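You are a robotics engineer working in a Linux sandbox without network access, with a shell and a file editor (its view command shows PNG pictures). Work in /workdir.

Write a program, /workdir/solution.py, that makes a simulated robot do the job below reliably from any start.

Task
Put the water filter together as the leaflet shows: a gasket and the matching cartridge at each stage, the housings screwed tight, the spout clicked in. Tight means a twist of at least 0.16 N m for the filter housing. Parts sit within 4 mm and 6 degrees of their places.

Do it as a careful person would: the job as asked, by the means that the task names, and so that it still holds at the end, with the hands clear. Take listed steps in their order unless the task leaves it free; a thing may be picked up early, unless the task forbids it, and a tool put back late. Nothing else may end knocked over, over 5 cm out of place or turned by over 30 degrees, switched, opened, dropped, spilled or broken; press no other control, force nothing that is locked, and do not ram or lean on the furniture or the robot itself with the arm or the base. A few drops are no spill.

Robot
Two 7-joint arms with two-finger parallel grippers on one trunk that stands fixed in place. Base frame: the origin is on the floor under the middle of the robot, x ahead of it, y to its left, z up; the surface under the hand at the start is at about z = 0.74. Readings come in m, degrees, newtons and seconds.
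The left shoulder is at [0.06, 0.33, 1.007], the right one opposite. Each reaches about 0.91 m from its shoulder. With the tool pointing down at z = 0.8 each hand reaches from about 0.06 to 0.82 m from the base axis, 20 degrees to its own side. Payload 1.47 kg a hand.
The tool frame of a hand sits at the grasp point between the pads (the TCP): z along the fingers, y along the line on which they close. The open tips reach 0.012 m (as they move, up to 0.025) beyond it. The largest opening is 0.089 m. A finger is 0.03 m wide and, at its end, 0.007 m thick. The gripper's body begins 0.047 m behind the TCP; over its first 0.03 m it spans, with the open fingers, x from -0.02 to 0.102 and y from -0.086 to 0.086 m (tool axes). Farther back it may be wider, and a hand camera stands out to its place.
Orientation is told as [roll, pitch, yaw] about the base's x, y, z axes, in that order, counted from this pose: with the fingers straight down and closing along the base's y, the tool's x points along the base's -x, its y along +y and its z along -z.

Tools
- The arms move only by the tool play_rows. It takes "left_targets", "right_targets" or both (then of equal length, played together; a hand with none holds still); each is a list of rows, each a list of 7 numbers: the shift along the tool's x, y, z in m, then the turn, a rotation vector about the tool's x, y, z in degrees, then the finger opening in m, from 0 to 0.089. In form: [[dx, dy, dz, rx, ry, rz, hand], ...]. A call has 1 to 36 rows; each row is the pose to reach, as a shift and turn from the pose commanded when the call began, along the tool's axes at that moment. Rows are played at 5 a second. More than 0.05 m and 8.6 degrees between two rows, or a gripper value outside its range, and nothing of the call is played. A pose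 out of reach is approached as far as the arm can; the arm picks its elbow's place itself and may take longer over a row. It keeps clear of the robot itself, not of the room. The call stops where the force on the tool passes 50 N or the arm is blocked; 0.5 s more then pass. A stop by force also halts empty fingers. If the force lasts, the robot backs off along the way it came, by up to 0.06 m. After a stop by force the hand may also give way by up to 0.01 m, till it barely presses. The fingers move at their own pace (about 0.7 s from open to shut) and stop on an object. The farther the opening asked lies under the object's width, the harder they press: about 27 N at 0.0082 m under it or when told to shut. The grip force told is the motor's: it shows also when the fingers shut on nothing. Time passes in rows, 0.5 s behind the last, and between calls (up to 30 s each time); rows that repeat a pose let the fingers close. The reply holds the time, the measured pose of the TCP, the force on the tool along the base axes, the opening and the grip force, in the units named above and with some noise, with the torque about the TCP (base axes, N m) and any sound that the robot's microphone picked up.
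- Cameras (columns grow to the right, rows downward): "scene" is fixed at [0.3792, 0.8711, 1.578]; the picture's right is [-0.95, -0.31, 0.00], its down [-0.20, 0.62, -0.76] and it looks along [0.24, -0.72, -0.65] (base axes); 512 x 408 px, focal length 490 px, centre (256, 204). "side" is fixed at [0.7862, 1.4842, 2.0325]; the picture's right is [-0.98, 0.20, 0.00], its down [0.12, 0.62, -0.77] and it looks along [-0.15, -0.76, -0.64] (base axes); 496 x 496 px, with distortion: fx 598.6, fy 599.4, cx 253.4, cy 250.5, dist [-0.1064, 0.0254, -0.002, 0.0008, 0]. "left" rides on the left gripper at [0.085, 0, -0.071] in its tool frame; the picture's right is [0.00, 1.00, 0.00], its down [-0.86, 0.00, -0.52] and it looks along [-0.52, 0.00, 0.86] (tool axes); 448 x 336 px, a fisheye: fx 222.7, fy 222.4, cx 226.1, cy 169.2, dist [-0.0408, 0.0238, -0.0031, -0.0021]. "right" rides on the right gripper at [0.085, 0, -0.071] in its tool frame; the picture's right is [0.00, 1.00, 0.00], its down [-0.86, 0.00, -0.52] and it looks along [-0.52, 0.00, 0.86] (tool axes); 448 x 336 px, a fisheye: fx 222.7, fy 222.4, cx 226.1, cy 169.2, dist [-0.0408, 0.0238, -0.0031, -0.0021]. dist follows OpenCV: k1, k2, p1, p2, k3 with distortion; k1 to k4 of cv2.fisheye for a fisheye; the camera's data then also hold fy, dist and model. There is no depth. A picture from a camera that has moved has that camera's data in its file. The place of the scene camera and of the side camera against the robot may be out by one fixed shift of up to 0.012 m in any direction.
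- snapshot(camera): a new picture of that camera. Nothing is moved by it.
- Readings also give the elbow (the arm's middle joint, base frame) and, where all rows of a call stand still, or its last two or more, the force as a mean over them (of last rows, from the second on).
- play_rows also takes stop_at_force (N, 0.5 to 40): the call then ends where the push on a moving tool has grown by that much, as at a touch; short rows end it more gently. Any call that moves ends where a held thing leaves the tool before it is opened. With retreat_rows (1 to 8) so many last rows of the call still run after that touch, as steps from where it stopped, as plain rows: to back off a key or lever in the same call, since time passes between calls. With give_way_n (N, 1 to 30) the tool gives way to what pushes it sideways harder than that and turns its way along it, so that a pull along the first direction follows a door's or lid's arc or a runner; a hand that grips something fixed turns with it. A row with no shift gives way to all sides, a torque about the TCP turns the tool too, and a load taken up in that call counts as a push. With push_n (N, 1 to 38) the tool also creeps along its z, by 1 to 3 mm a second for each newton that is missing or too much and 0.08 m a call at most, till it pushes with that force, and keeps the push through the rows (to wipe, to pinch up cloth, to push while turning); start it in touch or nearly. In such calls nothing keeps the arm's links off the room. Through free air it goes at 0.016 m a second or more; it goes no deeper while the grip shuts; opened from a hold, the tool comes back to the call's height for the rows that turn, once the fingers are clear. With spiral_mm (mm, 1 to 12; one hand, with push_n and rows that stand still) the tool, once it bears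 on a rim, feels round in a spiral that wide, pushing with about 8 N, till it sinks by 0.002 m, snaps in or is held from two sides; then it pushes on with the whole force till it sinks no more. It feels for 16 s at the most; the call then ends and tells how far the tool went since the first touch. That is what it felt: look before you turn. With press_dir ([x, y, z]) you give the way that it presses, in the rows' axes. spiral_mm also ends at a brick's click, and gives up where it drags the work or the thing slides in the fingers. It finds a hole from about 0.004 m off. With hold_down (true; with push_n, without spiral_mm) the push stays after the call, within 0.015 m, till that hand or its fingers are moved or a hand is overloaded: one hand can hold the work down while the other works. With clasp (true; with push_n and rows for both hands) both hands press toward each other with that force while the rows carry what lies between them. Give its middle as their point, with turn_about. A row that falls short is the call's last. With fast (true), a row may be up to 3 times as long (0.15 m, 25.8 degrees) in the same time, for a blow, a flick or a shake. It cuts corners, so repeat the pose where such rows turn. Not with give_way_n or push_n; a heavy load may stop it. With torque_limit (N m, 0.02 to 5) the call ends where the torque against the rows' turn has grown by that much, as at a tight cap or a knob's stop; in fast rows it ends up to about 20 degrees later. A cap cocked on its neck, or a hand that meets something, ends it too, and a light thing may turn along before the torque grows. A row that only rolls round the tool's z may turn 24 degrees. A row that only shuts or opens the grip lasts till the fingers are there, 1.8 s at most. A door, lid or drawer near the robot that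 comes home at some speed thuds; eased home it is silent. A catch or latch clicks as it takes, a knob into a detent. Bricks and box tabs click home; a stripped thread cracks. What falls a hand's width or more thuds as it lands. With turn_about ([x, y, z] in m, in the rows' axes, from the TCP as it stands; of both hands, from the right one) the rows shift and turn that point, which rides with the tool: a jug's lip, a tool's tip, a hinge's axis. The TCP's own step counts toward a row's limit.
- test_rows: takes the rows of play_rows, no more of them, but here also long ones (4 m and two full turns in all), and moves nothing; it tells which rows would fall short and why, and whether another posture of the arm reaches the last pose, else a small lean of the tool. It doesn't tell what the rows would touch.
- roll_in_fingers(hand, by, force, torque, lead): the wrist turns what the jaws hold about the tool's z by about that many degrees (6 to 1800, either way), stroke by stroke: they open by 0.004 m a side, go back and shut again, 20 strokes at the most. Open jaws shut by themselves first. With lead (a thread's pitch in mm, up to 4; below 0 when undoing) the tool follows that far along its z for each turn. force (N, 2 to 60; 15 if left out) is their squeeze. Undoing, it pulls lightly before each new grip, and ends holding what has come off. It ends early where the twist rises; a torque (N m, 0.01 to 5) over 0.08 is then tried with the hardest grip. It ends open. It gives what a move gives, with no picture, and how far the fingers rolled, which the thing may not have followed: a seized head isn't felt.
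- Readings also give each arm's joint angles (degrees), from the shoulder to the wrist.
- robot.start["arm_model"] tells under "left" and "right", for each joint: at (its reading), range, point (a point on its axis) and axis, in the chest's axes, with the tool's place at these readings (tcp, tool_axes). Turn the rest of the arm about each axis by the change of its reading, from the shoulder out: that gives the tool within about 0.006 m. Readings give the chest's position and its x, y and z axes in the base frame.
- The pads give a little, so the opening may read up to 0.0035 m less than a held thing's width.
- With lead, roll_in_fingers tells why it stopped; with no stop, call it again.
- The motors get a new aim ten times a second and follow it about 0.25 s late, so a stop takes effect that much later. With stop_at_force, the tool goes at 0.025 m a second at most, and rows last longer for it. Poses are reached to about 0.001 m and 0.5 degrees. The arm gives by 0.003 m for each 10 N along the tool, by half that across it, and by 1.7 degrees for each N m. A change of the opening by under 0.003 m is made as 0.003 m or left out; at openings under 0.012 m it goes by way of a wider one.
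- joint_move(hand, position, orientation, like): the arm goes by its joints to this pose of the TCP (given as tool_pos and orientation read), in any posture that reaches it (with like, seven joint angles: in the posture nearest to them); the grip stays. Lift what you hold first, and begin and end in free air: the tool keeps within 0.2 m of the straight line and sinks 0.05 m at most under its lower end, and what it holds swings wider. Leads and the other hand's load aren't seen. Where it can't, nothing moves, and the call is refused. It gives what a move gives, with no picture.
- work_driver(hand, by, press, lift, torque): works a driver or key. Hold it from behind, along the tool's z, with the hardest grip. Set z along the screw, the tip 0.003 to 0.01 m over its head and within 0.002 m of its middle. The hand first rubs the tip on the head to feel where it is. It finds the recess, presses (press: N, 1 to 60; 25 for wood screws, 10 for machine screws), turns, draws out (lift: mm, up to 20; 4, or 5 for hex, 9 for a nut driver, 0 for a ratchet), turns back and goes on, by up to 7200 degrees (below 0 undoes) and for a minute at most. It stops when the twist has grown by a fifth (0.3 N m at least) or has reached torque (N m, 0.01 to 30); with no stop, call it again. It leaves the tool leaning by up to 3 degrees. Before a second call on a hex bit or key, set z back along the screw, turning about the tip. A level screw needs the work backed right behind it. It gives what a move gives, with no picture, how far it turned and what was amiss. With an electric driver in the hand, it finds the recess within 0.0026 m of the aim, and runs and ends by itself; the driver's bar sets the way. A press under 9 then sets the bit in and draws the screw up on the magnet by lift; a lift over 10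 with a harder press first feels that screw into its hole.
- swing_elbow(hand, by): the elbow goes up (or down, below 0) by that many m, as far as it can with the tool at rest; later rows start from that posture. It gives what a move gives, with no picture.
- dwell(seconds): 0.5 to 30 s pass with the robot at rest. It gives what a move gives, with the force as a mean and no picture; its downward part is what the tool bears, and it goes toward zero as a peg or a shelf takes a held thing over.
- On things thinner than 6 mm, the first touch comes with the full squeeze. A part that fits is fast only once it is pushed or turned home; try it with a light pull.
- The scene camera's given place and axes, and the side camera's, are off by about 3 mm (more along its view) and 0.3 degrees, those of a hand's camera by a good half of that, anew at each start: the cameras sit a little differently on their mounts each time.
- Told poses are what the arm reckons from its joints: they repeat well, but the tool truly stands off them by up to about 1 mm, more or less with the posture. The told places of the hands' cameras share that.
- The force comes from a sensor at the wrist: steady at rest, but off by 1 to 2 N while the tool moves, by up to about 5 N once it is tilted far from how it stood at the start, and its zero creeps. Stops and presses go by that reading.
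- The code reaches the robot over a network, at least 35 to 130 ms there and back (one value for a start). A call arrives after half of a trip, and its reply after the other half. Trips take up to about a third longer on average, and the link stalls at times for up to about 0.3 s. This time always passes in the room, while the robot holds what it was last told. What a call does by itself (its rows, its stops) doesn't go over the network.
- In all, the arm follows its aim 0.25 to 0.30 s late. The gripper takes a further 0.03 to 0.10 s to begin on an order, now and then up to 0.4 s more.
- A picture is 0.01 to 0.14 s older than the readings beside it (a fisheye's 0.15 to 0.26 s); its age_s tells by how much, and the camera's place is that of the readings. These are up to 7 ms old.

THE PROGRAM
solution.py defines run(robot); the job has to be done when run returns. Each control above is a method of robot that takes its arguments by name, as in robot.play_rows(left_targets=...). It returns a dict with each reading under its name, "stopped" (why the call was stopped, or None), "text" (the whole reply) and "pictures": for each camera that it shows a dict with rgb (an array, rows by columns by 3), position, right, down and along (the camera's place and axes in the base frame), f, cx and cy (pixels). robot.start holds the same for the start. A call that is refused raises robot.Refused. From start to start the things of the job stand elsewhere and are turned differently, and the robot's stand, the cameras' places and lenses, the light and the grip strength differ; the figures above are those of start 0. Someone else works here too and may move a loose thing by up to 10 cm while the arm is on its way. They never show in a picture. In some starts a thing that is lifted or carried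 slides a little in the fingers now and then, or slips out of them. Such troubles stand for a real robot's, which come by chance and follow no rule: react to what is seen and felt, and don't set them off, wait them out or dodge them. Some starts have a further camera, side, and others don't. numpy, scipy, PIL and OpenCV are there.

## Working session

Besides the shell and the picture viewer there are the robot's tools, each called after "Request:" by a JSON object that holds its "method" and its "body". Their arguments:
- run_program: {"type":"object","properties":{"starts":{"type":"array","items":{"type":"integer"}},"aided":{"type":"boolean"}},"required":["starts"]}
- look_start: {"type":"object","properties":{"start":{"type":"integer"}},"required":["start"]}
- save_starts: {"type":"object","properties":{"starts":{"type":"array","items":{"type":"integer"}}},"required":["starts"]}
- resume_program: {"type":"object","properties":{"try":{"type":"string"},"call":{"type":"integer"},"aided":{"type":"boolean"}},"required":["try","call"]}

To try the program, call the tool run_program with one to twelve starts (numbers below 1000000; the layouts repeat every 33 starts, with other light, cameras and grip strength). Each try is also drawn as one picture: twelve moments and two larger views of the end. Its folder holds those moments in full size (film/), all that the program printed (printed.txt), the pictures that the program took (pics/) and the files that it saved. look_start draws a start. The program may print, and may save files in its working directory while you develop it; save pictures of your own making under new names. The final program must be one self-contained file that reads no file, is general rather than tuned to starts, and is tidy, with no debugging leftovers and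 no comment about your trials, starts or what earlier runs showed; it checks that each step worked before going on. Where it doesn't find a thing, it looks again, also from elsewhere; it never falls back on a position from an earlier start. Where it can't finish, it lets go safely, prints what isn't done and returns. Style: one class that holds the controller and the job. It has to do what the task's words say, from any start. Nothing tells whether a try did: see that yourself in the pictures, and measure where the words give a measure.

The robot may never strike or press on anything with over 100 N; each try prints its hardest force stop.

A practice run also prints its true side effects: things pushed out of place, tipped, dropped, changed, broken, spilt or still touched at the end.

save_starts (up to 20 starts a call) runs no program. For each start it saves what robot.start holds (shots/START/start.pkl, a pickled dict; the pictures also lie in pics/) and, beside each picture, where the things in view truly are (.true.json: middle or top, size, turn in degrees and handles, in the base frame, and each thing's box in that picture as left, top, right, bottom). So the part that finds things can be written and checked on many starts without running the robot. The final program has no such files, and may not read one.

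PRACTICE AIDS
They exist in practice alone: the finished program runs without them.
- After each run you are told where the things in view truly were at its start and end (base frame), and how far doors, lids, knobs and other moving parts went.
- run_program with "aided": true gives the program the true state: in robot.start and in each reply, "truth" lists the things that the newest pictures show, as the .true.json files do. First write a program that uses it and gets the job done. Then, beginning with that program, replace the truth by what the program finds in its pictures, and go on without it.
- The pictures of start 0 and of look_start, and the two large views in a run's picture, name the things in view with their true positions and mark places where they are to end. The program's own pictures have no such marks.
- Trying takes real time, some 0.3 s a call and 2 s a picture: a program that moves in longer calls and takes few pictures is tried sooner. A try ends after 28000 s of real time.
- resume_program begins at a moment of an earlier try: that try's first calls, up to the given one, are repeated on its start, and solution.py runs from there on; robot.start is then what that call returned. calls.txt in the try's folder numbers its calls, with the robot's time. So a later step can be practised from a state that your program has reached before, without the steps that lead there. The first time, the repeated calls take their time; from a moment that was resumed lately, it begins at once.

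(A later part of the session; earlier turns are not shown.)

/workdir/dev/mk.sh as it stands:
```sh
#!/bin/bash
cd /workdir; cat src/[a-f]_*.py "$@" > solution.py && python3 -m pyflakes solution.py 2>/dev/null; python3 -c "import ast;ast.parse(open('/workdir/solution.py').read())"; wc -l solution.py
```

Request:
{"method": "run_program", "body": {"starts": [30,51,83,107,140], "aided": true}}

```text
start 30: the program ran to its end; ended at 282 s after 220 calls; force stops 0; side effects: none; picture: runs/024_start30/film.png
truly, at the start (base frame, m): rubber gasket middle [0.667, 0.439, 0.755], turned -92.0 degrees; sediment cartridge middle [0.749, 0.349, 0.791], turned -92.0 degrees; rubber gasket middle [0.665, 0.351, 0.755], turned -92.0 degrees; carbon cartridge middle [0.746, 0.261, 0.791], turned -92.0 degrees; rubber gasket middle [0.662, 0.263, 0.755], turned -92.0 degrees; mineral cartridge middle [0.772, 0.457, 0.791], turned 129.0 degrees; filter housing middle [0.717, -0.29, 0.773], turned -60.0 degrees; filter housing middle [0.744, -0.378, 0.804], turned -80.0 degrees; filter housing middle [0.712, -0.47, 0.773], turned -13.0 degrees; gooseneck spout middle [0.628, -0.354, 0.837], turned -80.0 degrees; filter base middle [0.645, -0.012, 0.772], turned -90.0 degrees; parts tray middle [0.707, 0.35, 0.746], turned -92.0 degrees
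truly, at the end (base frame, m): rubber gasket middle [0.645, 0.105, 0.775], turned -136.0 degrees; sediment cartridge middle [0.749, 0.349, 0.791], turned -92.0 degrees; rubber gasket middle [0.644, 0.019, 0.775], turned -90.0 degrees; carbon cartridge middle [0.746, 0.261, 0.791], turned -92.0 degrees; rubber gasket middle [0.645, -0.07, 0.775], turned -108.0 degrees; mineral cartridge middle [0.772, 0.457, 0.791], turned 129.0 degrees; filter housing middle [0.717, -0.29, 0.773], turned -60.0 degrees; filter housing middle [0.744, -0.378, 0.804], turned -80.0 degrees; filter housing middle [0.711, -0.47, 0.773], turned -105.0 degrees; gooseneck spout middle [0.617, -0.146, 0.867], turned -90.0 degrees
The water filter is put together.

start 51: the program ran to its end; ended at 315 s after 237 calls; force stops 0; side effects: none; picture: runs/024_start51/film.png
truly, at the start (base frame, m): rubber gasket middle [0.653, 0.351, 0.755], turned -89.0 degrees; sediment cartridge middle [0.749, 0.289, 0.791], turned 94.0 degrees; rubber gasket middle [0.654, 0.263, 0.755], turned -89.0 degrees; carbon cartridge middle [0.725, 0.192, 0.791], turned 52.0 degrees; rubber gasket middle [0.656, 0.175, 0.755], turned -89.0 degrees; mineral cartridge middle [0.737, 0.352, 0.791], turned -89.0 degrees; filter housing middle [0.747, -0.324, 0.804], turned -87.0 degrees; filter housing middle [0.753, -0.412, 0.804], turned -87.0 degrees; filter housing middle [0.713, -0.513, 0.773], turned -1.0 degrees; gooseneck spout middle [0.64, -0.375, 0.837], turned -86.0 degrees; parts tray middle [0.696, 0.264, 0.746], turned -89.0 degrees; filter base middle [0.645, -0.062, 0.772], turned -90.0 degrees
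truly, at the end (base frame, m): rubber gasket middle [0.644, 0.057, 0.775], turned -91.0 degrees; sediment cartridge middle [0.749, 0.289, 0.791], turned 94.0 degrees; rubber gasket middle [0.644, -0.033, 0.775], turned -90.0 degrees; carbon cartridge middle [0.726, 0.192, 0.791], turned 52.0 degrees; rubber gasket middle [0.645, -0.12, 0.775], turned -104.0 degrees; mineral cartridge middle [0.737, 0.352, 0.791], turned -89.0 degrees; filter housing middle [0.747, -0.324, 0.804], turned -86.0 degrees; filter housing middle [0.752, -0.412, 0.804], turned -86.0 degrees; filter housing middle [0.712, -0.513, 0.773], turned 91.0 degrees; gooseneck spout middle [0.617, -0.196, 0.867], turned -90.0 degrees
The water filter is put together.

start 83: the program ran to its end; ended at 314 s after 239 calls; force stops 0; side effects: none; picture: runs/024_start83/film.png
truly, at the start (base frame, m): rubber gasket middle [0.663, 0.304, 0.755], turned -90.0 degrees; sediment cartridge middle [0.728, 0.213, 0.791], turned 10.0 degrees; rubber gasket middle [0.663, 0.216, 0.755], turned -90.0 degrees; carbon cartridge middle [0.747, 0.128, 0.791], turned -90.0 degrees; rubber gasket middle [0.663, 0.128, 0.755], turned -90.0 degrees; mineral cartridge middle [0.732, 0.274, 0.791], turned -4.0 degrees; filter housing middle [0.756, -0.365, 0.804], turned -95.0 degrees; filter housing middle [0.749, -0.453, 0.804], turned -95.0 degrees; filter housing middle [0.741, -0.541, 0.804], turned -95.0 degrees; gooseneck spout middle [0.643, -0.4, 0.837], turned -95.0 degrees
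truly, at the end (base frame, m): rubber gasket middle [0.644, 0.006, 0.775], turned -120.0 degrees; sediment cartridge middle [0.728, 0.213, 0.791], turned 10.0 degrees; rubber gasket middle [0.644, -0.082, 0.775], turned -105.0 degrees; carbon cartridge middle [0.748, 0.128, 0.791], turned -90.0 degrees; rubber gasket middle [0.644, -0.17, 0.775], turned -105.0 degrees; mineral cartridge middle [0.732, 0.274, 0.791], turned -4.0 degrees; filter housing middle [0.756, -0.365, 0.804], turned -95.0 degrees; filter housing middle [0.749, -0.453, 0.804], turned -95.0 degrees; filter housing middle [0.741, -0.541, 0.804], turned -95.0 degrees; gooseneck spout middle [0.617, -0.246, 0.867], turned -90.0 degrees
The water filter is put together.

start 107: the program ran to its end; ended at 322 s after 241 calls; force stops 0; side effects: none; picture: runs/024_start107/film.png
truly, at the start (base frame, m): rubber gasket middle [0.692, 0.515, 0.755], turned -99.0 degrees; sediment cartridge middle [0.755, 0.39, 0.791], turned -148.0 degrees; rubber gasket middle [0.678, 0.429, 0.755], turned -99.0 degrees; carbon cartridge middle [0.746, 0.328, 0.791], turned -99.0 degrees; rubber gasket middle [0.663, 0.342, 0.755], turned -99.0 degrees; mineral cartridge middle [0.775, 0.502, 0.791], turned -99.0 degrees; filter housing middle [0.75, -0.16, 0.804], turned -94.0 degrees; filter housing middle [0.744, -0.248, 0.804], turned -94.0 degrees; filter housing middle [0.737, -0.336, 0.804], turned -94.0 degrees; gooseneck spout middle [0.637, -0.196, 0.837], turned -94.0 degrees; tall freezer door middle [0.599, -0.799, 0.744], turned to 0.0 degrees (shut 0.0, open 112.0)
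truly, at the end (base frame, m): rubber gasket middle [0.646, 0.206, 0.775], turned -135.0 degrees; sediment cartridge middle [0.756, 0.39, 0.791], turned -148.0 degrees; rubber gasket middle [0.645, 0.119, 0.775], turned -136.0 degrees; carbon cartridge middle [0.746, 0.328, 0.791], turned -99.0 degrees; rubber gasket middle [0.646, 0.029, 0.775], turned -150.0 degrees; mineral cartridge middle [0.775, 0.502, 0.791], turned -99.0 degrees; filter housing middle [0.75, -0.16, 0.804], turned -94.0 degrees; filter housing middle [0.744, -0.248, 0.804], turned -94.0 degrees; filter housing middle [0.737, -0.336, 0.804], turned -94.0 degrees; gooseneck spout middle [0.617, -0.046, 0.867], turned -89.0 degrees
truly, parts that move: tall freezer door turns from 0 (shut) to 112 (open) degrees: 0 at the start, 0 to 0 on the way, 0 at the end
The water filter is put together.

start 140: the program ran to its end; ended at 304 s after 231 calls; force stops 0; side effects: none; picture: runs/024_start140/film.png
truly, at the start (base frame, m): rubber gasket middle [0.692, 0.516, 0.755], turned -99.0 degrees; sediment cartridge middle [0.755, 0.391, 0.791], turned -148.0 degrees; rubber gasket middle [0.678, 0.429, 0.755], turned -99.0 degrees; carbon cartridge middle [0.746, 0.328, 0.791], turned -99.0 degrees; rubber gasket middle [0.663, 0.342, 0.755], turned -99.0 degrees; mineral cartridge middle [0.775, 0.502, 0.791], turned -99.0 degrees; filter housing middle [0.75, -0.16, 0.804], turned -94.0 degrees; filter housing middle [0.744, -0.247, 0.804], turned -94.0 degrees; filter housing middle [0.737, -0.335, 0.804], turned -94.0 degrees; gooseneck spout middle [0.637, -0.196, 0.837], turned -94.0 degrees; filter base middle [0.645, 0.088, 0.772], turned -90.0 degrees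; parts tray middle [0.714, -0.245, 0.759], turned -94.0 degrees
truly, at the end (base frame, m): rubber gasket middle [0.645, 0.207, 0.775], turned -134.0 degrees; sediment cartridge middle [0.755, 0.39, 0.791], turned -148.0 degrees; rubber gasket middle [0.645, 0.119, 0.775], turned -136.0 degrees; carbon cartridge middle [0.746, 0.328, 0.791], turned -99.0 degrees; rubber gasket middle [0.646, 0.031, 0.775], turned -150.0 degrees; mineral cartridge middle [0.775, 0.502, 0.791], turned -99.0 degrees; filter housing middle [0.75, -0.16, 0.804], turned -94.0 degrees; filter housing middle [0.744, -0.247, 0.804], turned -94.0 degrees; filter housing middle [0.737, -0.335, 0.804], turned -94.0 degrees; gooseneck spout middle [0.617, -0.046, 0.867], turned -89.0 degrees
Trouble: the left arm was stopped: stopped in row 3 (left hand): the held thing left the tool; the commanded pose is now the measured one.
The water filter is put together.
```

```bash
cd /workdir && grep -h -A12 HANG runs/024_start51/log.txt | cut -c1-130 | head -28; for s in 30 51 83 107 140; do echo == $s; grep -A1 HANG runs/024_start$s/log.txt | grep -v HANG | grep -v '^--' | cut -c1-120;  awk '/fit_spout/{f=1} f' runs/024_start$s/log.txt | grep "lower\|change\|heard\|spout OK\|spout NO" | tail -n +3 | cut -c1-125; done; grep -B3 -A8 STOP runs/024_start140/log.txt | cut -c1-150
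```

```text
   HANG 161.1600000000035 0.007436000000010608 0.0548
     v23 gasket OK 1 ev 0.95 0.91 0.99 [639.9 -118.5 783.5] err [1.9 -0.5 -0.5] tilt 17.4/20
     v25 base OK 1 ev 0.56 0.91 0.94 [646.0 -64.2 740.0] err [1.0 -2.2 0.0] tilt 0.0/0 yaw 0.0/0.0
     ease [640.2 -118.9 796.4] 0.066 0.1 [-0.2, -0.2, 0.0] False
     ease [647.8 -122.7 795.8] 0.0585 1.0 [-2.8, 0.3, -0.3] False
     ease [646.4 -121.9 796.8] 0.0645 0.2 [-0.1, -0.2, 0.0] False
     ease [646.1 -122.2 822.3] 0.0645 0.1 [-0.3, -0.1, 0.1] False
     ease [646.1 -122.3 821.2] 0.0473 0.0 [0.1, -0.2, 0.1] False
     ease [646.3 -122.0 801.0] 0.0473 0.2 [-0.2, -0.4, 1.4] False
     ease [645.8 -122.4 830.2] 0.0473 0.0 [-0.2, -0.1, 0.1] False
     ease [645.8 -122.2 860.2] 0.0633 0.1 [-0.3, 0.0, 0.1] False
     v26 gasket OK 1 ev 0.62 0.89 0.89 [647.1 -120.4 774.9] err [1.1 -0.4 -0.1] tilt 1.4/0
140/104 fit_gasket(1,) cpu 7
--
   HANG 52.35000000000582 0.00393500000000131 0.0548
     v31 gasket OK 1 ev 0.78 0.93 0.98 [649.1 -30.1 780.9] err [2.1 -0.1 -2.1] tilt 14.8/17
     v33 base OK 1 ev 0.70 0.97 0.96 [644.6 -62.3 740.0] err [-0.4 -0.3 0.0] tilt 0.0/0 yaw 0.0/0.0
     ease [648.4 -30.5 796.4] 0.0665 0.2 [-0.3, -0.1, 0.1] False
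     ease [644.2 -33.0 796.8] 0.058 2.3 [3.6, 2.8, -1.4] False
     ease [642.8 -32.9 796.1] 0.0635 0.0 [0.0, 0.1, 0.0] False
     ease [642.7 -33.3 820.8] 0.0635 0.1 [-0.2, -0.1, -0.1] False
     ease [642.8 -33.2 820.9] 0.0465 0.1 [-0.2, 0.1, 0.1] False
     ease [644.6 -33.0 801.1] 0.0465 0.1 [-0.5, -0.3, 1.9] False
     ease [644.6 -33.3 829.8] 0.0465 0.1 [-0.1, -0.2, -0.1] False
     ease [645.2 -32.8 860.6] 0.0625 0.0 [-0.2, -0.1, -0.5] False
     v34 gasket OK 1 ev 0.64 0.96 0.84 [644.3 -33.6 774.8] err [0.3 -0.6 -0.2] tilt 1.7/0
201/150 fit_gasket(0,) cpu 9
--
== 30
     v23 gasket OK 1 ev 0.95 0.95 0.99 [637.5 -64.2 784.9] err [-0.5 -0.2 -0.1] tilt 19.4/20
     v31 gasket OK 1 ev 0.82 0.92 0.98 [648.2 15.2 782.5] err [0.2 0.2 -1.5] tilt 17.5/18
     v39 gasket OK 1 ev 0.99 0.93 0.99 [643.4 107.5 783.2] err [0.4 -0.5 -0.8] tilt 18.2/18
     v46 spout OK 1 ev 0.80 0.62 0.38 [525.6 -150.2 861.7] err [0.6 -0.2 1.0] tilt 0.6/1 yaw 0.1/0.0
     in hand change [0.6 0.3 -2.5] [-0.1 -0.3 -0. ]
   272/213 lower to [769.0] got [645.1 -145.1 775.8] F [0.3, 0.2, -0.1] gap 0.0088 26.1 lean 0 twist 161
   274/214 play_rows ['heard: snap']
     v48 spout OK 1 ev 0.94 0.76 0.51 [644.6 -145.4 867.3] err [-0.4 0.3 0.4] tilt 0.1/0 yaw 0.6/0.0
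== 51
     v23 gasket OK 1 ev 0.95 0.91 0.99 [639.9 -118.5 783.5] err [1.9 -0.5 -0.5] tilt 17.4/20
     v31 gasket OK 1 ev 0.78 0.93 0.98 [649.1 -30.1 780.9] err [2.1 -0.1 -2.1] tilt 14.8/17
     v39 gasket OK 1 ev 0.99 0.89 0.99 [650.2 48.1 784.1] err [1.2 0.1 -0.9] tilt 19.7/20
     v46 spout OK 1 ev 0.80 0.68 0.47 [523.9 -219.8 859.6] err [2.9 -1.9 -1.3] tilt 0.2/1 yaw 0.2/-1.0
     in hand change [-1.1 0.1 -1.0] [-0.  -0.1  0. ]
   304/230 lower to [769.0] got [647.1 -195.8 774.1] F [-0.1, -0.2, 0.1] gap 0.0088 27.8 lean 0 twist 167
   306/231 play_rows ['heard: snap']
     v48 spout OK 1 ev 0.94 0.82 0.59 [645.5 -196.6 867.5] err [0.5 -0.9 0.5] tilt 0.0/0 yaw 0.5/0.0
== 83
     v23 gasket OK 1 ev 0.68 0.76 0.85 [653.0 -170.3 782.4] err [3.0 -1.3 -1.6] tilt 18.5/20
     v31 gasket OK 1 ev 0.79 0.86 0.95 [649.3 -81.2 782.4] err [1.3 -1.2 -1.6] tilt 16.4/18
     v39 gasket OK 1 ev 0.97 0.81 0.99 [650.1 9.4 781.8] err [0.1 -0.6 -2.2] tilt 18.9/20
     v46 spout OK 1 ev 0.80 0.67 0.26 [525.1 -220.3 861.9] err [2.1 0.7 1.1] tilt 0.4/1 yaw 0.0/0.0
     in hand change [0.1 0.4 -3.6] [-0.2 -0.1 -0. ]
   304/232 lower to [769.0] got [646.4 -244.3 777.1] F [0.5, -0.1, 0.4] gap 0.0088 28.1 lean 0 twist 171
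   305/233 play_rows ['heard: snap']
     v48 spout OK 1 ev 0.94 0.80 0.56 [645.0 -244.3 867.0] err [-0.0 1.2 0.2] tilt 0.3/0 yaw 0.9/0.0
== 107
     v23 gasket OK 1 ev 0.93 0.91 0.99 [645.7 30.4 782.7] err [1.7 -0.6 -0.3] tilt 10.0/16
     v31 gasket OK 1 ev 0.99 0.79 0.99 [652.4 111.5 784.0] err [1.4 -0.5 -0.0] tilt 20.3/20
     v39 gasket OK 1 ev 0.95 0.91 0.99 [640.1 209.9 785.4] err [0.1 -0.1 1.4] tilt 19.2/19
     v46 spout OK 1 ev 0.80 0.66 0.29 [522.4 -80.9 860.7] err [2.4 0.2 1.2] tilt 1.0/1 yaw -0.2/1.0
     in hand change [-4.5 0.2 -2.1] [-0.1 -1.  -0. ]
   311/234 lower to [769.0] got [646.2 -45.7 776.0] F [0.4, 0.0, -0.2] gap 0.0088 28.0 lean 1 twist 153
   312/235 play_rows ['heard: snap']
     v48 spout OK 1 ev 0.94 0.65 0.55 [645.3 -46.5 867.1] err [0.3 -0.7 0.3] tilt 0.4/0 yaw 0.5/1.0
== 140
     v23 gasket OK 1 ev 0.97 0.90 0.97 [635.8 25.8 783.8] err [-1.2 -0.2 -1.2] tilt 20.4/20
     v31 gasket OK 1 ev 0.86 0.92 0.98 [647.1 110.2 782.0] err [-0.9 -0.8 -2.0] tilt 18.6/20
     v39 gasket OK 1 ev 0.84 0.85 0.98 [642.4 203.8 783.2] err [-0.6 -0.2 0.2] tilt 16.6/17
     v46 spout OK 1 ev 0.80 0.76 0.30 [524.2 -80.5 861.4] err [0.2 -0.7 2.5] tilt 0.4/1 yaw 0.3/0.0
     in hand change [-1.8 -0.2 -3.7] [ 0.1 -0.1  0. ]
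   293/224 lower to [769.0] got [646.1 -46.3 777.2] F [-0.4, 0.0, 0.4] gap 0.0087 21.8 lean 0 twist 153
   294/225 play_rows ['heard: snap']
     v48 spout OK 1 ev 0.94 0.77 0.54 [645.8 -46.2 866.8] err [0.8 -0.7 -0.1] tilt 0.3/0 yaw 1.0/1.0
     v35 gasket OK 1 ev 0.99 0.72 0.99 [690.6 515.9 755.0] err [-1.4 -0.1 0.0] tilt 0.0/0
     v36 gasket OK 1 ev 0.99 0.62 0.99 [691.0 515.0 755.0] err [-1.0 -1.0 0.0] tilt 0.0/0
   208/156 grip left gasket lean 0 twist 334 gap 0.0331 2.7 miss [1.1 0.4 1.7] Fz 2.5
   209/157 play_rows STOP stopped in row 3 (left hand): the held thing left the tool; the commanded pose is now the measured one
!! Trouble: the left arm was stopped: stopped in row 3 (left hand): the held thing left the tool; the commanded pose is now the measured one.
     v37 base OK 1 ev 0.31 0.85 0.66 [644.0 87.8 740.0] err [-1.0 -0.2 0.0] tilt 0.0/0 yaw 0.2/0.0
   222/167 lower to [798.2] got [644.3 205.8 797.9] F [-0.3, 0.4, 0.2] gap 0.0532 22.7 lean 0 twist 327
     v38 gasket OK 1 ev 0.77 0.91 0.96 [643.1 205.7 800.2] err [-0.9 -0.3 0.2] tilt 0.7/0
     in hand change [1.0 -1.0 -0.0] [ 0.1 -0.5  0. ]
   HANG 230.6599999999744 0.003385999999987689 0.0547
     v39 gasket OK 1 ev 0.84 0.85 0.98 [642.4 203.8 783.2] err [-0.6 -0.2 0.2] tilt 16.6/17
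     v41 base OK 1 ev 0.67 0.88 0.77 [644.1 88.1 740.0] err [-0.9 0.1 0.0] tilt 0.0/0 yaw 0.2/0.0
```

```bash
cd /workdir && dev/mk.sh dev/dbg3.py
```

```text
1432 solution.py
```

Request:
{"method": "run_program", "body": {"starts": [100,101,102,104,108,112,116,120,127,129,130,131], "aided": true}}

```text
start 100: the program ran to its end; ended at 948 s after 540 calls; force stops 0; side effects: none; picture: runs/025_start100/film.png
truly, at the start (base frame, m): rubber gasket middle [0.66, 0.45, 0.755], turned -88.0 degrees; sediment cartridge middle [0.759, 0.333, 0.791], turned -121.0 degrees; rubber gasket middle [0.663, 0.362, 0.755], turned -88.0 degrees; carbon cartridge middle [0.731, 0.268, 0.791], turned 43.0 degrees; rubber gasket middle [0.666, 0.274, 0.755], turned -88.0 degrees; mineral cartridge middle [0.75, 0.397, 0.791], turned 179.0 degrees; filter housing middle [0.714, -0.245, 0.773], turned 3.0 degrees; filter housing middle [0.743, -0.346, 0.804], turned -83.0 degrees; filter housing middle [0.767, -0.431, 0.804], turned -106.0 degrees; gooseneck spout middle [0.628, -0.316, 0.837], turned -83.0 degrees; filter base middle [0.645, -0.012, 0.772], turned -90.0 degrees
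truly, at the end (base frame, m): rubber gasket middle [0.646, 0.105, 0.775], turned -122.0 degrees; sediment cartridge middle [0.647, 0.105, 0.835], turned -140.0 degrees; rubber gasket middle [0.644, 0.017, 0.775], turned -92.0 degrees; carbon cartridge middle [0.643, 0.017, 0.835], turned 25.0 degrees; rubber gasket middle [0.641, -0.071, 0.775], turned -107.0 degrees; mineral cartridge middle [0.642, -0.07, 0.835], turned 148.0 degrees; filter housing middle [0.641, -0.071, 0.838], turned 169.0 degrees; filter housing middle [0.646, 0.105, 0.838], turned -31.0 degrees; filter housing middle [0.644, 0.017, 0.838], turned -47.0 degrees; gooseneck spout middle [0.611, -0.146, 0.867], turned -91.0 degrees
Trouble: the mineral slipped out of the fingers.
Trouble: the housing is not seen to sit in its place.
The water filter is put together.

start 101: the program ran to its end; ended at 812 s after 513 calls; force stops 1, the hardest at 50 N; side effects: purifier base tipped; picture: runs/025_start101/film.png
truly, at the start (base frame, m): rubber gasket middle [0.664, 0.493, 0.755], turned -90.0 degrees; sediment cartridge middle [0.73, 0.384, 0.791], turned 170.0 degrees; rubber gasket middle [0.665, 0.405, 0.755], turned -90.0 degrees; carbon cartridge middle [0.756, 0.309, 0.791], turned 96.0 degrees; rubber gasket middle [0.665, 0.317, 0.755], turned -90.0 degrees; mineral cartridge middle [0.748, 0.493, 0.791], turned -90.0 degrees; filter housing middle [0.735, -0.14, 0.804], turned -100.0 degrees; filter housing middle [0.758, -0.235, 0.773], turned -96.0 degrees; filter housing middle [0.74, -0.331, 0.804], turned -86.0 degrees; gooseneck spout middle [0.621, -0.206, 0.837], turned -86.0 degrees
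truly, at the end (base frame, m): rubber gasket middle [0.563, 0.228, 0.784], turned -91.0 degrees; sediment cartridge middle [0.5, 0.229, 0.783], turned 85.0 degrees; rubber gasket middle [0.56, 0.14, 0.784], turned -91.0 degrees; carbon cartridge middle [0.469, 0.155, 0.758], turned 86.0 degrees; rubber gasket middle [0.559, 0.052, 0.784], turned -91.0 degrees; mineral cartridge middle [0.464, 0.044, 0.758], turned -90.0 degrees; filter housing middle [0.501, 0.229, 0.785], turned -91.0 degrees; filter housing middle [0.758, -0.235, 0.773], turned -95.0 degrees; filter housing middle [0.525, -0.079, 0.8], turned -76.0 degrees; gooseneck spout middle [0.621, -0.206, 0.837], turned -86.0 degrees; parts tray middle [0.707, 0.405, 0.746], turned -90.0 degrees
Trouble: the housing doesn't go over its stage.
Trouble: the right arm was stopped: stopped in row 3 (right hand): the force on the tool passed its limit at 50 N (the readings are from after the stop); the commanded pose is now the measured one.
Trouble: the base is not where it was.
Trouble: the housing is not where it was.
Trouble: the housing doesn't go over its stage.
Trouble: the housing doesn't go over its stage.
Trouble: the housing doesn't go over its stage.
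Trouble: the housing doesn't go over its stage.
Not done: put on the middle housing, tighten the middle housing, put on the right housing, tighten the right housing, click the spout in.

start 102: the program ran to its end; ended at 922 s after 523 calls; force stops 0; side effects: none; picture: runs/025_start102/film.png
truly, at the start (base frame, m): rubber gasket middle [0.645, 0.511, 0.755], turned -86.0 degrees; sediment cartridge middle [0.735, 0.429, 0.791], turned -86.0 degrees; rubber gasket middle [0.652, 0.423, 0.755], turned -86.0 degrees; carbon cartridge middle [0.718, 0.368, 0.791], turned -11.0 degrees; rubber gasket middle [0.658, 0.335, 0.755], turned -86.0 degrees; mineral cartridge middle [0.73, 0.538, 0.791], turned -92.0 degrees; filter housing middle [0.763, -0.198, 0.804], turned -96.0 degrees; filter housing middle [0.753, -0.286, 0.804], turned -96.0 degrees; filter housing middle [0.675, -0.325, 0.773], turned -100.0 degrees; gooseneck spout middle [0.648, -0.23, 0.837], turned -96.0 degrees; parts tray middle [0.694, 0.426, 0.746], turned -86.0 degrees; filter base middle [0.645, 0.088, 0.772], turned -90.0 degrees
truly, at the end (base frame, m): rubber gasket middle [0.643, 0.206, 0.775], turned -136.0 degrees; sediment cartridge middle [0.643, 0.206, 0.835], turned -113.0 degrees; rubber gasket middle [0.642, 0.119, 0.775], turned -136.0 degrees; carbon cartridge middle [0.642, 0.118, 0.835], turned -31.0 degrees; rubber gasket middle [0.64, 0.03, 0.775], turned -121.0 degrees; mineral cartridge middle [0.641, 0.031, 0.835], turned -142.0 degrees; filter housing middle [0.643, 0.207, 0.838], turned -41.0 degrees; filter housing middle [0.641, 0.119, 0.838], turned -54.0 degrees; filter housing middle [0.64, 0.031, 0.838], turned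 62.0 degrees; gooseneck spout middle [0.611, -0.046, 0.867], turned -89.0 degrees; parts tray middle [0.694, 0.423, 0.746], turned -85.0 degrees
Trouble: the left arm was stopped: stopped in row 2 (left hand): the held thing left the tool; the commanded pose is now the measured one.
Trouble: the housing is not where it was.
The water filter is put together.

start 104: the program ran to its end; ended at 882 s after 489 calls; force stops 0; side effects: none; picture: runs/025_start104/film.png
truly, at the start (base frame, m): rubber gasket middle [0.663, 0.404, 0.755], turned -90.0 degrees; sediment cartridge middle [0.736, 0.312, 0.791], turned -135.0 degrees; rubber gasket middle [0.663, 0.316, 0.755], turned -90.0 degrees; carbon cartridge middle [0.725, 0.206, 0.791], turned -81.0 degrees; rubber gasket middle [0.663, 0.228, 0.755], turned -90.0 degrees; mineral cartridge middle [0.752, 0.38, 0.791], turned 39.0 degrees; filter housing middle [0.795, -0.295, 0.804], turned -37.0 degrees; filter housing middle [0.757, -0.376, 0.804], turned -107.0 degrees; filter housing middle [0.708, -0.434, 0.773], turned -15.0 degrees; gooseneck spout middle [0.655, -0.296, 0.837], turned -107.0 degrees; filter base middle [0.645, -0.012, 0.772], turned -90.0 degrees
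truly, at the end (base frame, m): rubber gasket middle [0.647, 0.105, 0.775], turned -140.0 degrees; sediment cartridge middle [0.647, 0.106, 0.835], turned -151.0 degrees; rubber gasket middle [0.645, 0.019, 0.775], turned -151.0 degrees; carbon cartridge middle [0.645, 0.018, 0.835], turned -98.0 degrees; rubber gasket middle [0.644, -0.07, 0.775], turned -16.0 degrees; mineral cartridge middle [0.643, -0.069, 0.835], turned -7.0 degrees; filter housing middle [0.647, 0.106, 0.838], turned 2.0 degrees; filter housing middle [0.645, 0.018, 0.838], turned -70.0 degrees; filter housing middle [0.644, -0.07, 0.838], turned 142.0 degrees; gooseneck spout middle [0.614, -0.146, 0.867], turned -90.0 degrees
Trouble: the gasket slipped out of the fingers.
Trouble: the gasket is not seen to sit in its place.
Trouble: the carbon is not where it was.
The water filter is put together.

start 108: the program ran to its end; ended at 869 s after 494 calls; force stops 0; side effects: none; picture: runs/025_start108/film.png
truly, at the start (base frame, m): rubber gasket middle [0.688, 0.462, 0.755], turned -92.0 degrees; sediment cartridge middle [0.769, 0.371, 0.791], turned -92.0 degrees; rubber gasket middle [0.685, 0.374, 0.755], turned -92.0 degrees; carbon cartridge middle [0.764, 0.308, 0.791], turned -67.0 degrees; rubber gasket middle [0.683, 0.286, 0.755], turned -92.0 degrees; mineral cartridge middle [0.771, 0.459, 0.791], turned -92.0 degrees; filter housing middle [0.735, -0.203, 0.804], turned -90.0 degrees; filter housing middle [0.714, -0.29, 0.773], turned -169.0 degrees; filter housing middle [0.735, -0.379, 0.804], turned -90.0 degrees; gooseneck spout middle [0.625, -0.247, 0.837], turned -90.0 degrees; filter base middle [0.645, 0.038, 0.772], turned -90.0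 degrees; parts tray middle [0.705, -0.291, 0.759], turned -90.0 degrees
truly, at the end (base frame, m): rubber gasket middle [0.648, 0.157, 0.775], turned -137.0 degrees; sediment cartridge middle [0.648, 0.157, 0.835], turned -107.0 degrees; rubber gasket middle [0.645, 0.069, 0.775], turned -92.0 degrees; carbon cartridge middle [0.645, 0.068, 0.835], turned -97.0 degrees; rubber gasket middle [0.642, -0.02, 0.775], turned -92.0 degrees; mineral cartridge middle [0.642, -0.019, 0.835], turned -125.0 degrees; filter housing middle [0.648, 0.157, 0.838], turned -58.0 degrees; filter housing middle [0.642, -0.019, 0.838], turned -161.0 degrees; filter housing middle [0.645, 0.069, 0.838], turned 3.0 degrees; gooseneck spout middle [0.612, -0.095, 0.867], turned -91.0 degrees
Trouble: the mineral slipped out of the fingers.
The water filter is put together.

start 112: the program ran to its end; ended at 1037 s after 822 calls; force stops 0; side effects: none; picture: runs/025_start112/film.png
truly, at the start (base frame, m): rubber gasket middle [0.663, 0.404, 0.755], turned -90.0 degrees; sediment cartridge middle [0.734, 0.283, 0.791], turned -45.0 degrees; rubber gasket middle [0.663, 0.316, 0.755], turned -90.0 degrees; carbon cartridge middle [0.747, 0.228, 0.791], turned -90.0 degrees; rubber gasket middle [0.663, 0.228, 0.755], turned -90.0 degrees; mineral cartridge middle [0.747, 0.404, 0.791], turned -90.0 degrees; filter housing middle [0.726, -0.231, 0.773], turned -173.0 degrees; filter housing middle [0.738, -0.33, 0.804], turned -91.0 degrees; filter housing middle [0.692, -0.432, 0.773], turned 175.0 degrees; gooseneck spout middle [0.628, -0.284, 0.837], turned -91.0 degrees; parts tray middle [0.708, -0.329, 0.759], turned -91.0 degrees; filter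 base middle [0.645, -0.012, 0.772], turned -90.0 degrees
truly, at the end (base frame, m): rubber gasket middle [0.645, 0.106, 0.775], turned -135.0 degrees; sediment cartridge middle [0.734, 0.283, 0.791], turned -45.0 degrees; rubber gasket middle [0.645, 0.019, 0.775], turned -120.0 degrees; carbon cartridge middle [0.521, -0.001, 0.787], turned -106.0 degrees; rubber gasket middle [0.645, -0.071, 0.775], turned -105.0 degrees; mineral cartridge middle [0.646, -0.07, 0.835], turned -135.0 degrees; filter housing middle [0.726, -0.231, 0.773], turned -173.0 degrees; filter housing middle [0.738, -0.33, 0.804], turned -91.0 degrees; filter housing middle [0.692, -0.432, 0.773], turned 175.0 degrees; gooseneck spout middle [0.628, -0.284, 0.837], turned -91.0 degrees
Trouble: the gasket slipped out of the fingers.
Trouble: the carbon slipped out of the fingers.
Trouble: no carbon is to be found.
Trouble: no carbon is to be found.
Trouble: no carbon is to be found.
Trouble: no carbon is to be found.
Trouble: no carbon is to be found.
Trouble: no carbon is to be found.
Trouble: no carbon is to be found.
Not done: seat the middle cartridge, seat the left cartridge, put on the left housing, tighten the left housing, put on the middle housing, tighten the middle housing, put on the right housing, tighten the right housing, click the spout in.

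start 116: the program ran to its end; ended at 266 s after 201 calls; force stops 0; side effects: none; picture: runs/025_start116/film.png
truly, at the start (base frame, m): rubber gasket middle [0.663, 0.304, 0.755], turned -90.0 degrees; sediment cartridge middle [0.728, 0.213, 0.791], turned 10.0 degrees; rubber gasket middle [0.663, 0.216, 0.755], turned -90.0 degrees; carbon cartridge middle [0.747, 0.128, 0.791], turned -90.0 degrees; rubber gasket middle [0.663, 0.128, 0.755], turned -90.0 degrees; mineral cartridge middle [0.732, 0.274, 0.791], turned -4.0 degrees; filter housing middle [0.756, -0.365, 0.804], turned -95.0 degrees; filter housing middle [0.749, -0.453, 0.804], turned -95.0 degrees; filter housing middle [0.741, -0.541, 0.804], turned -95.0 degrees; gooseneck spout middle [0.643, -0.4, 0.837], turned -95.0 degrees
truly, at the end (base frame, m): rubber gasket middle [0.657, 0.303, 0.751], turned -90.0 degrees; sediment cartridge middle [0.752, 0.253, 0.791], turned 45.0 degrees; rubber gasket middle [0.645, -0.083, 0.775], turned -105.0 degrees; carbon cartridge middle [0.817, 0.194, 0.791], turned -57.0 degrees; rubber gasket middle [0.644, -0.17, 0.775], turned -104.0 degrees; mineral cartridge middle [0.718, 0.306, 0.791], turned 33.0 degrees; filter housing middle [0.756, -0.365, 0.804], turned -95.0 degrees; filter housing middle [0.749, -0.453, 0.804], turned -95.0 degrees; filter housing middle [0.741, -0.541, 0.804], turned -95.0 degrees; gooseneck spout middle [0.643, -0.4, 0.837], turned -95.0 degrees
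Trouble: the left arm was stopped: stopped in row 3 (left hand): the held thing left the tool; the commanded pose is now the measured one.
Trouble: the gasket slipped out of the fingers.
Trouble: the gasket slipped out of the fingers.
Trouble: there is no way to take the gasket.
Trouble: there is no way to take the gasket.
Trouble: there is no way to take the gasket.
Trouble: there is no way to take the gasket.
Trouble: there is no way to take the gasket.
Not done: seat the left gasket, seat the right cartridge, seat the middle cartridge, seat the left cartridge, put on the left housing, tighten the left housing, put on the middle housing, tighten the middle housing, put on the right housing, tighten the right housing, click the spout in.

start 120: the program ran to its end; ended at 904 s after 567 calls; force stops 0; side effects: none; picture: runs/025_start120/film.png
truly, at the start (base frame, m): rubber gasket middle [0.662, 0.391, 0.755], turned -91.0 degrees; sediment cartridge middle [0.745, 0.302, 0.791], turned -91.0 degrees; rubber gasket middle [0.661, 0.303, 0.755], turned -91.0 degrees; carbon cartridge middle [0.755, 0.24, 0.791], turned -97.0 degrees; rubber gasket middle [0.66, 0.215, 0.755], turned -91.0 degrees; mineral cartridge middle [0.731, 0.382, 0.791], turned 126.0 degrees; filter housing middle [0.727, -0.259, 0.773], turned -143.0 degrees; filter housing middle [0.735, -0.341, 0.804], turned -90.0 degrees; filter housing middle [0.735, -0.429, 0.804], turned -90.0 degrees; gooseneck spout middle [0.625, -0.297, 0.837], turned -90.0 degrees
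truly, at the end (base frame, m): rubber gasket middle [0.645, 0.107, 0.775], turned -91.0 degrees; sediment cartridge middle [0.646, 0.107, 0.835], turned -106.0 degrees; rubber gasket middle [0.644, 0.018, 0.775], turned -92.0 degrees; carbon cartridge middle [0.645, 0.019, 0.835], turned -111.0 degrees; rubber gasket middle [0.643, -0.069, 0.775], turned -106.0 degrees; mineral cartridge middle [0.643, -0.07, 0.835], turned 89.0 degrees; filter housing middle [0.517, -0.014, 0.769], turned 148.0 degrees; filter housing middle [0.645, 0.107, 0.838], turned -101.0 degrees; filter housing middle [0.644, 0.019, 0.838], turned 112.0 degrees; gooseneck spout middle [0.625, -0.297, 0.837], turned -90.0 degrees
Trouble: the housing is not where it was.
Trouble: the housing doesn't go over its stage.
Trouble: the housing doesn't go over its stage.
Trouble: the housing doesn't go over its stage.
Trouble: the housing doesn't go over its stage.
Trouble: the housing doesn't go over its stage.
Trouble: the housing doesn't go over its stage.
Trouble: the housing doesn't go over its stage.
Trouble: the housing doesn't go over its stage.
Not done: put on the right housing, tighten the right housing, click the spout in.

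start 127: the program ran to its end; ended at 892 s after 535 calls; force stops 0; side effects: none; picture: runs/025_start127/film.png
truly, at the start (base frame, m): rubber gasket middle [0.67, 0.42, 0.755], turned -93.0 degrees; sediment cartridge middle [0.73, 0.345, 0.791], turned -156.0 degrees; rubber gasket middle [0.665, 0.332, 0.755], turned -93.0 degrees; carbon cartridge middle [0.726, 0.263, 0.791], turned 142.0 degrees; rubber gasket middle [0.661, 0.244, 0.755], turned -93.0 degrees; mineral cartridge middle [0.754, 0.415, 0.791], turned -93.0 degrees; filter housing middle [0.721, -0.262, 0.773], turned -176.0 degrees; filter housing middle [0.748, -0.355, 0.804], turned -80.0 degrees; filter housing middle [0.74, -0.447, 0.773], turned 174.0 degrees; gooseneck spout middle [0.632, -0.331, 0.837], turned -80.0 degrees; filter base middle [0.645, -0.012, 0.772], turned -90.0 degrees
truly, at the end (base frame, m): rubber gasket middle [0.647, 0.107, 0.775], turned -137.0 degrees; sediment cartridge middle [0.648, 0.106, 0.835], turned 174.0 degrees; rubber gasket middle [0.645, 0.019, 0.775], turned -152.0 degrees; carbon cartridge middle [0.645, 0.018, 0.835], turned 119.0 degrees; rubber gasket middle [0.643, -0.068, 0.775], turned -17.0 degrees; mineral cartridge middle [0.645, -0.067, 0.836], turned -137.0 degrees; filter housing middle [0.645, 0.019, 0.838], turned -146.0 degrees; filter housing middle [0.647, 0.107, 0.838], turned -39.0 degrees; filter housing middle [0.649, -0.063, 0.845], turned -138.0 degrees; gooseneck spout middle [0.632, -0.333, 0.837], turned -80.0 degrees
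Trouble: the sediment is not seen to sit in its place.
Trouble: the housing is not where it was.
Trouble: the housing doesn't go over its stage.
Trouble: the housing doesn't go over its stage.
Trouble: the housing doesn't go over its stage.
Trouble: the housing doesn't go over its stage.
Trouble: the housing is not seen to sit in its place.
Trouble: the housing is not seen to sit in its place.
Trouble: the housing is not where it was.
Trouble: the housing is not seen to sit in its place.
Not done: put on the right housing, tighten the right housing, click the spout in.

start 129: the program ran to its end; ended at 986 s after 543 calls; force stops 0; side effects: none; picture: runs/025_start129/film.png
truly, at the start (base frame, m): rubber gasket middle [0.667, 0.439, 0.755], turned -92.0 degrees; sediment cartridge middle [0.749, 0.349, 0.791], turned -92.0 degrees; rubber gasket middle [0.665, 0.351, 0.755], turned -92.0 degrees; carbon cartridge middle [0.746, 0.261, 0.791], turned -92.0 degrees; rubber gasket middle [0.662, 0.263, 0.755], turned -92.0 degrees; mineral cartridge middle [0.772, 0.457, 0.791], turned 129.0 degrees; filter housing middle [0.717, -0.29, 0.773], turned -60.0 degrees; filter housing middle [0.744, -0.378, 0.804], turned -80.0 degrees; filter housing middle [0.711, -0.47, 0.773], turned -13.0 degrees; gooseneck spout middle [0.628, -0.354, 0.837], turned -80.0 degrees; filter base middle [0.645, -0.012, 0.772], turned -90.0 degrees
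truly, at the end (base frame, m): rubber gasket middle [0.647, 0.106, 0.775], turned -136.0 degrees; sediment cartridge middle [0.646, 0.106, 0.835], turned -120.0 degrees; rubber gasket middle [0.645, 0.018, 0.775], turned -91.0 degrees; carbon cartridge middle [0.644, 0.018, 0.835], turned -121.0 degrees; rubber gasket middle [0.642, -0.07, 0.775], turned -106.0 degrees; mineral cartridge middle [0.643, -0.07, 0.835], turned 74.0 degrees; filter housing middle [0.645, 0.018, 0.838], turned -179.0 degrees; filter housing middle [0.647, 0.106, 0.838], turned -39.0 degrees; filter housing middle [0.642, -0.07, 0.838], turned -138.0 degrees; gooseneck spout middle [0.612, -0.146, 0.867], turned -90.0 degrees
truly, parts that move: tall freezer door turns from 0 (shut) to 112 (open) degrees: 0 at the start, 0 to 0 on the way, 0 at the end
Trouble: the left arm was stopped: stopped in row 3 (left hand): the held thing left the tool; the commanded pose is now the measured one.
Trouble: the mineral slipped out of the fingers.
Trouble: the sediment is not seen to sit in its place.
The water filter is put together.

start 130: the program ran to its end; ended at 1015 s after 843 calls; force stops 0; side effects: none; picture: runs/025_start130/film.png
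truly, at the start (base frame, m): rubber gasket middle [0.667, 0.313, 0.755], turned -95.0 degrees; sediment cartridge middle [0.753, 0.23, 0.791], turned 170.0 degrees; rubber gasket middle [0.66, 0.226, 0.755], turned -95.0 degrees; carbon cartridge middle [0.714, 0.141, 0.791], turned 99.0 degrees; rubber gasket middle [0.653, 0.138, 0.755], turned -95.0 degrees; mineral cartridge middle [0.751, 0.307, 0.791], turned -95.0 degrees; filter housing middle [0.742, -0.344, 0.804], turned -88.0 degrees; filter housing middle [0.744, -0.432, 0.804], turned -88.0 degrees; filter housing middle [0.693, -0.514, 0.773], turned -32.0 degrees; gooseneck spout middle [0.633, -0.391, 0.837], turned -88.0 degrees
truly, at the end (base frame, m): rubber gasket middle [0.645, 0.006, 0.775], turned -90.0 degrees; sediment cartridge middle [0.754, 0.23, 0.791], turned 170.0 degrees; rubber gasket middle [0.645, -0.081, 0.775], turned -105.0 degrees; carbon cartridge middle [0.715, 0.141, 0.791], turned 99.0 degrees; rubber gasket middle [0.645, -0.17, 0.775], turned -105.0 degrees; mineral cartridge middle [0.646, -0.17, 0.835], turned -151.0 degrees; filter housing middle [0.742, -0.344, 0.804], turned -88.0 degrees; filter housing middle [0.744, -0.432, 0.804], turned -88.0 degrees; filter housing middle [0.693, -0.514, 0.773], turned -32.0 degrees; gooseneck spout middle [0.633, -0.391, 0.837], turned -88.0 degrees
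Trouble: no carbon is to be found.
Trouble: no carbon is to be found.
Trouble: no carbon is to be found.
Trouble: no carbon is to be found.
Trouble: no carbon is to be found.
Trouble: no carbon is to be found.
Trouble: no carbon is to be found.
Trouble: no carbon is to be found.
Not done: seat the middle cartridge, seat the left cartridge, put on the left housing, tighten the left housing, put on the middle housing, tighten the middle housing, put on the right housing, tighten the right housing, click the spout in.

start 131: the program ran to its end; ended at 1038 s after 595 calls; force stops 0; side effects: none; picture: runs/025_start131/film.png
truly, at the start (base frame, m): rubber gasket middle [0.68, 0.355, 0.755], turned -97.0 degrees; sediment cartridge middle [0.753, 0.258, 0.791], turned -97.0 degrees; rubber gasket middle [0.67, 0.267, 0.755], turned -97.0 degrees; carbon cartridge middle [0.743, 0.17, 0.791], turned -97.0 degrees; rubber gasket middle [0.66, 0.18, 0.755], turned -97.0 degrees; mineral cartridge middle [0.763, 0.345, 0.791], turned -97.0 degrees; filter housing middle [0.746, -0.312, 0.804], turned -86.0 degrees; filter housing middle [0.695, -0.417, 0.773], turned 61.0 degrees; filter housing middle [0.757, -0.488, 0.804], turned -86.0 degrees; gooseneck spout middle [0.638, -0.363, 0.837], turned -86.0 degrees
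truly, at the end (base frame, m): rubber gasket middle [0.647, 0.056, 0.775], turned -92.0 degrees; sediment cartridge middle [0.648, 0.056, 0.835], turned -122.0 degrees; rubber gasket middle [0.645, -0.033, 0.775], turned -92.0 degrees; carbon cartridge middle [0.645, -0.032, 0.835], turned 30.0 degrees; rubber gasket middle [0.644, -0.12, 0.775], turned -105.0 degrees; mineral cartridge middle [0.643, -0.12, 0.835], turned -164.0 degrees; filter housing middle [0.647, 0.056, 0.838], turned -57.0 degrees; filter housing middle [0.643, -0.12, 0.838], turned -82.0 degrees; filter housing middle [0.645, -0.032, 0.838], turned -84.0 degrees; gooseneck spout middle [0.613, -0.195, 0.867], turned -91.0 degrees
Trouble: the carbon slipped out of the fingers.
Trouble: the cartridge doesn't go over its spigot.
Trouble: the housing is not where it was.
Trouble: the housing is not where it was.
The water filter is put together.
```

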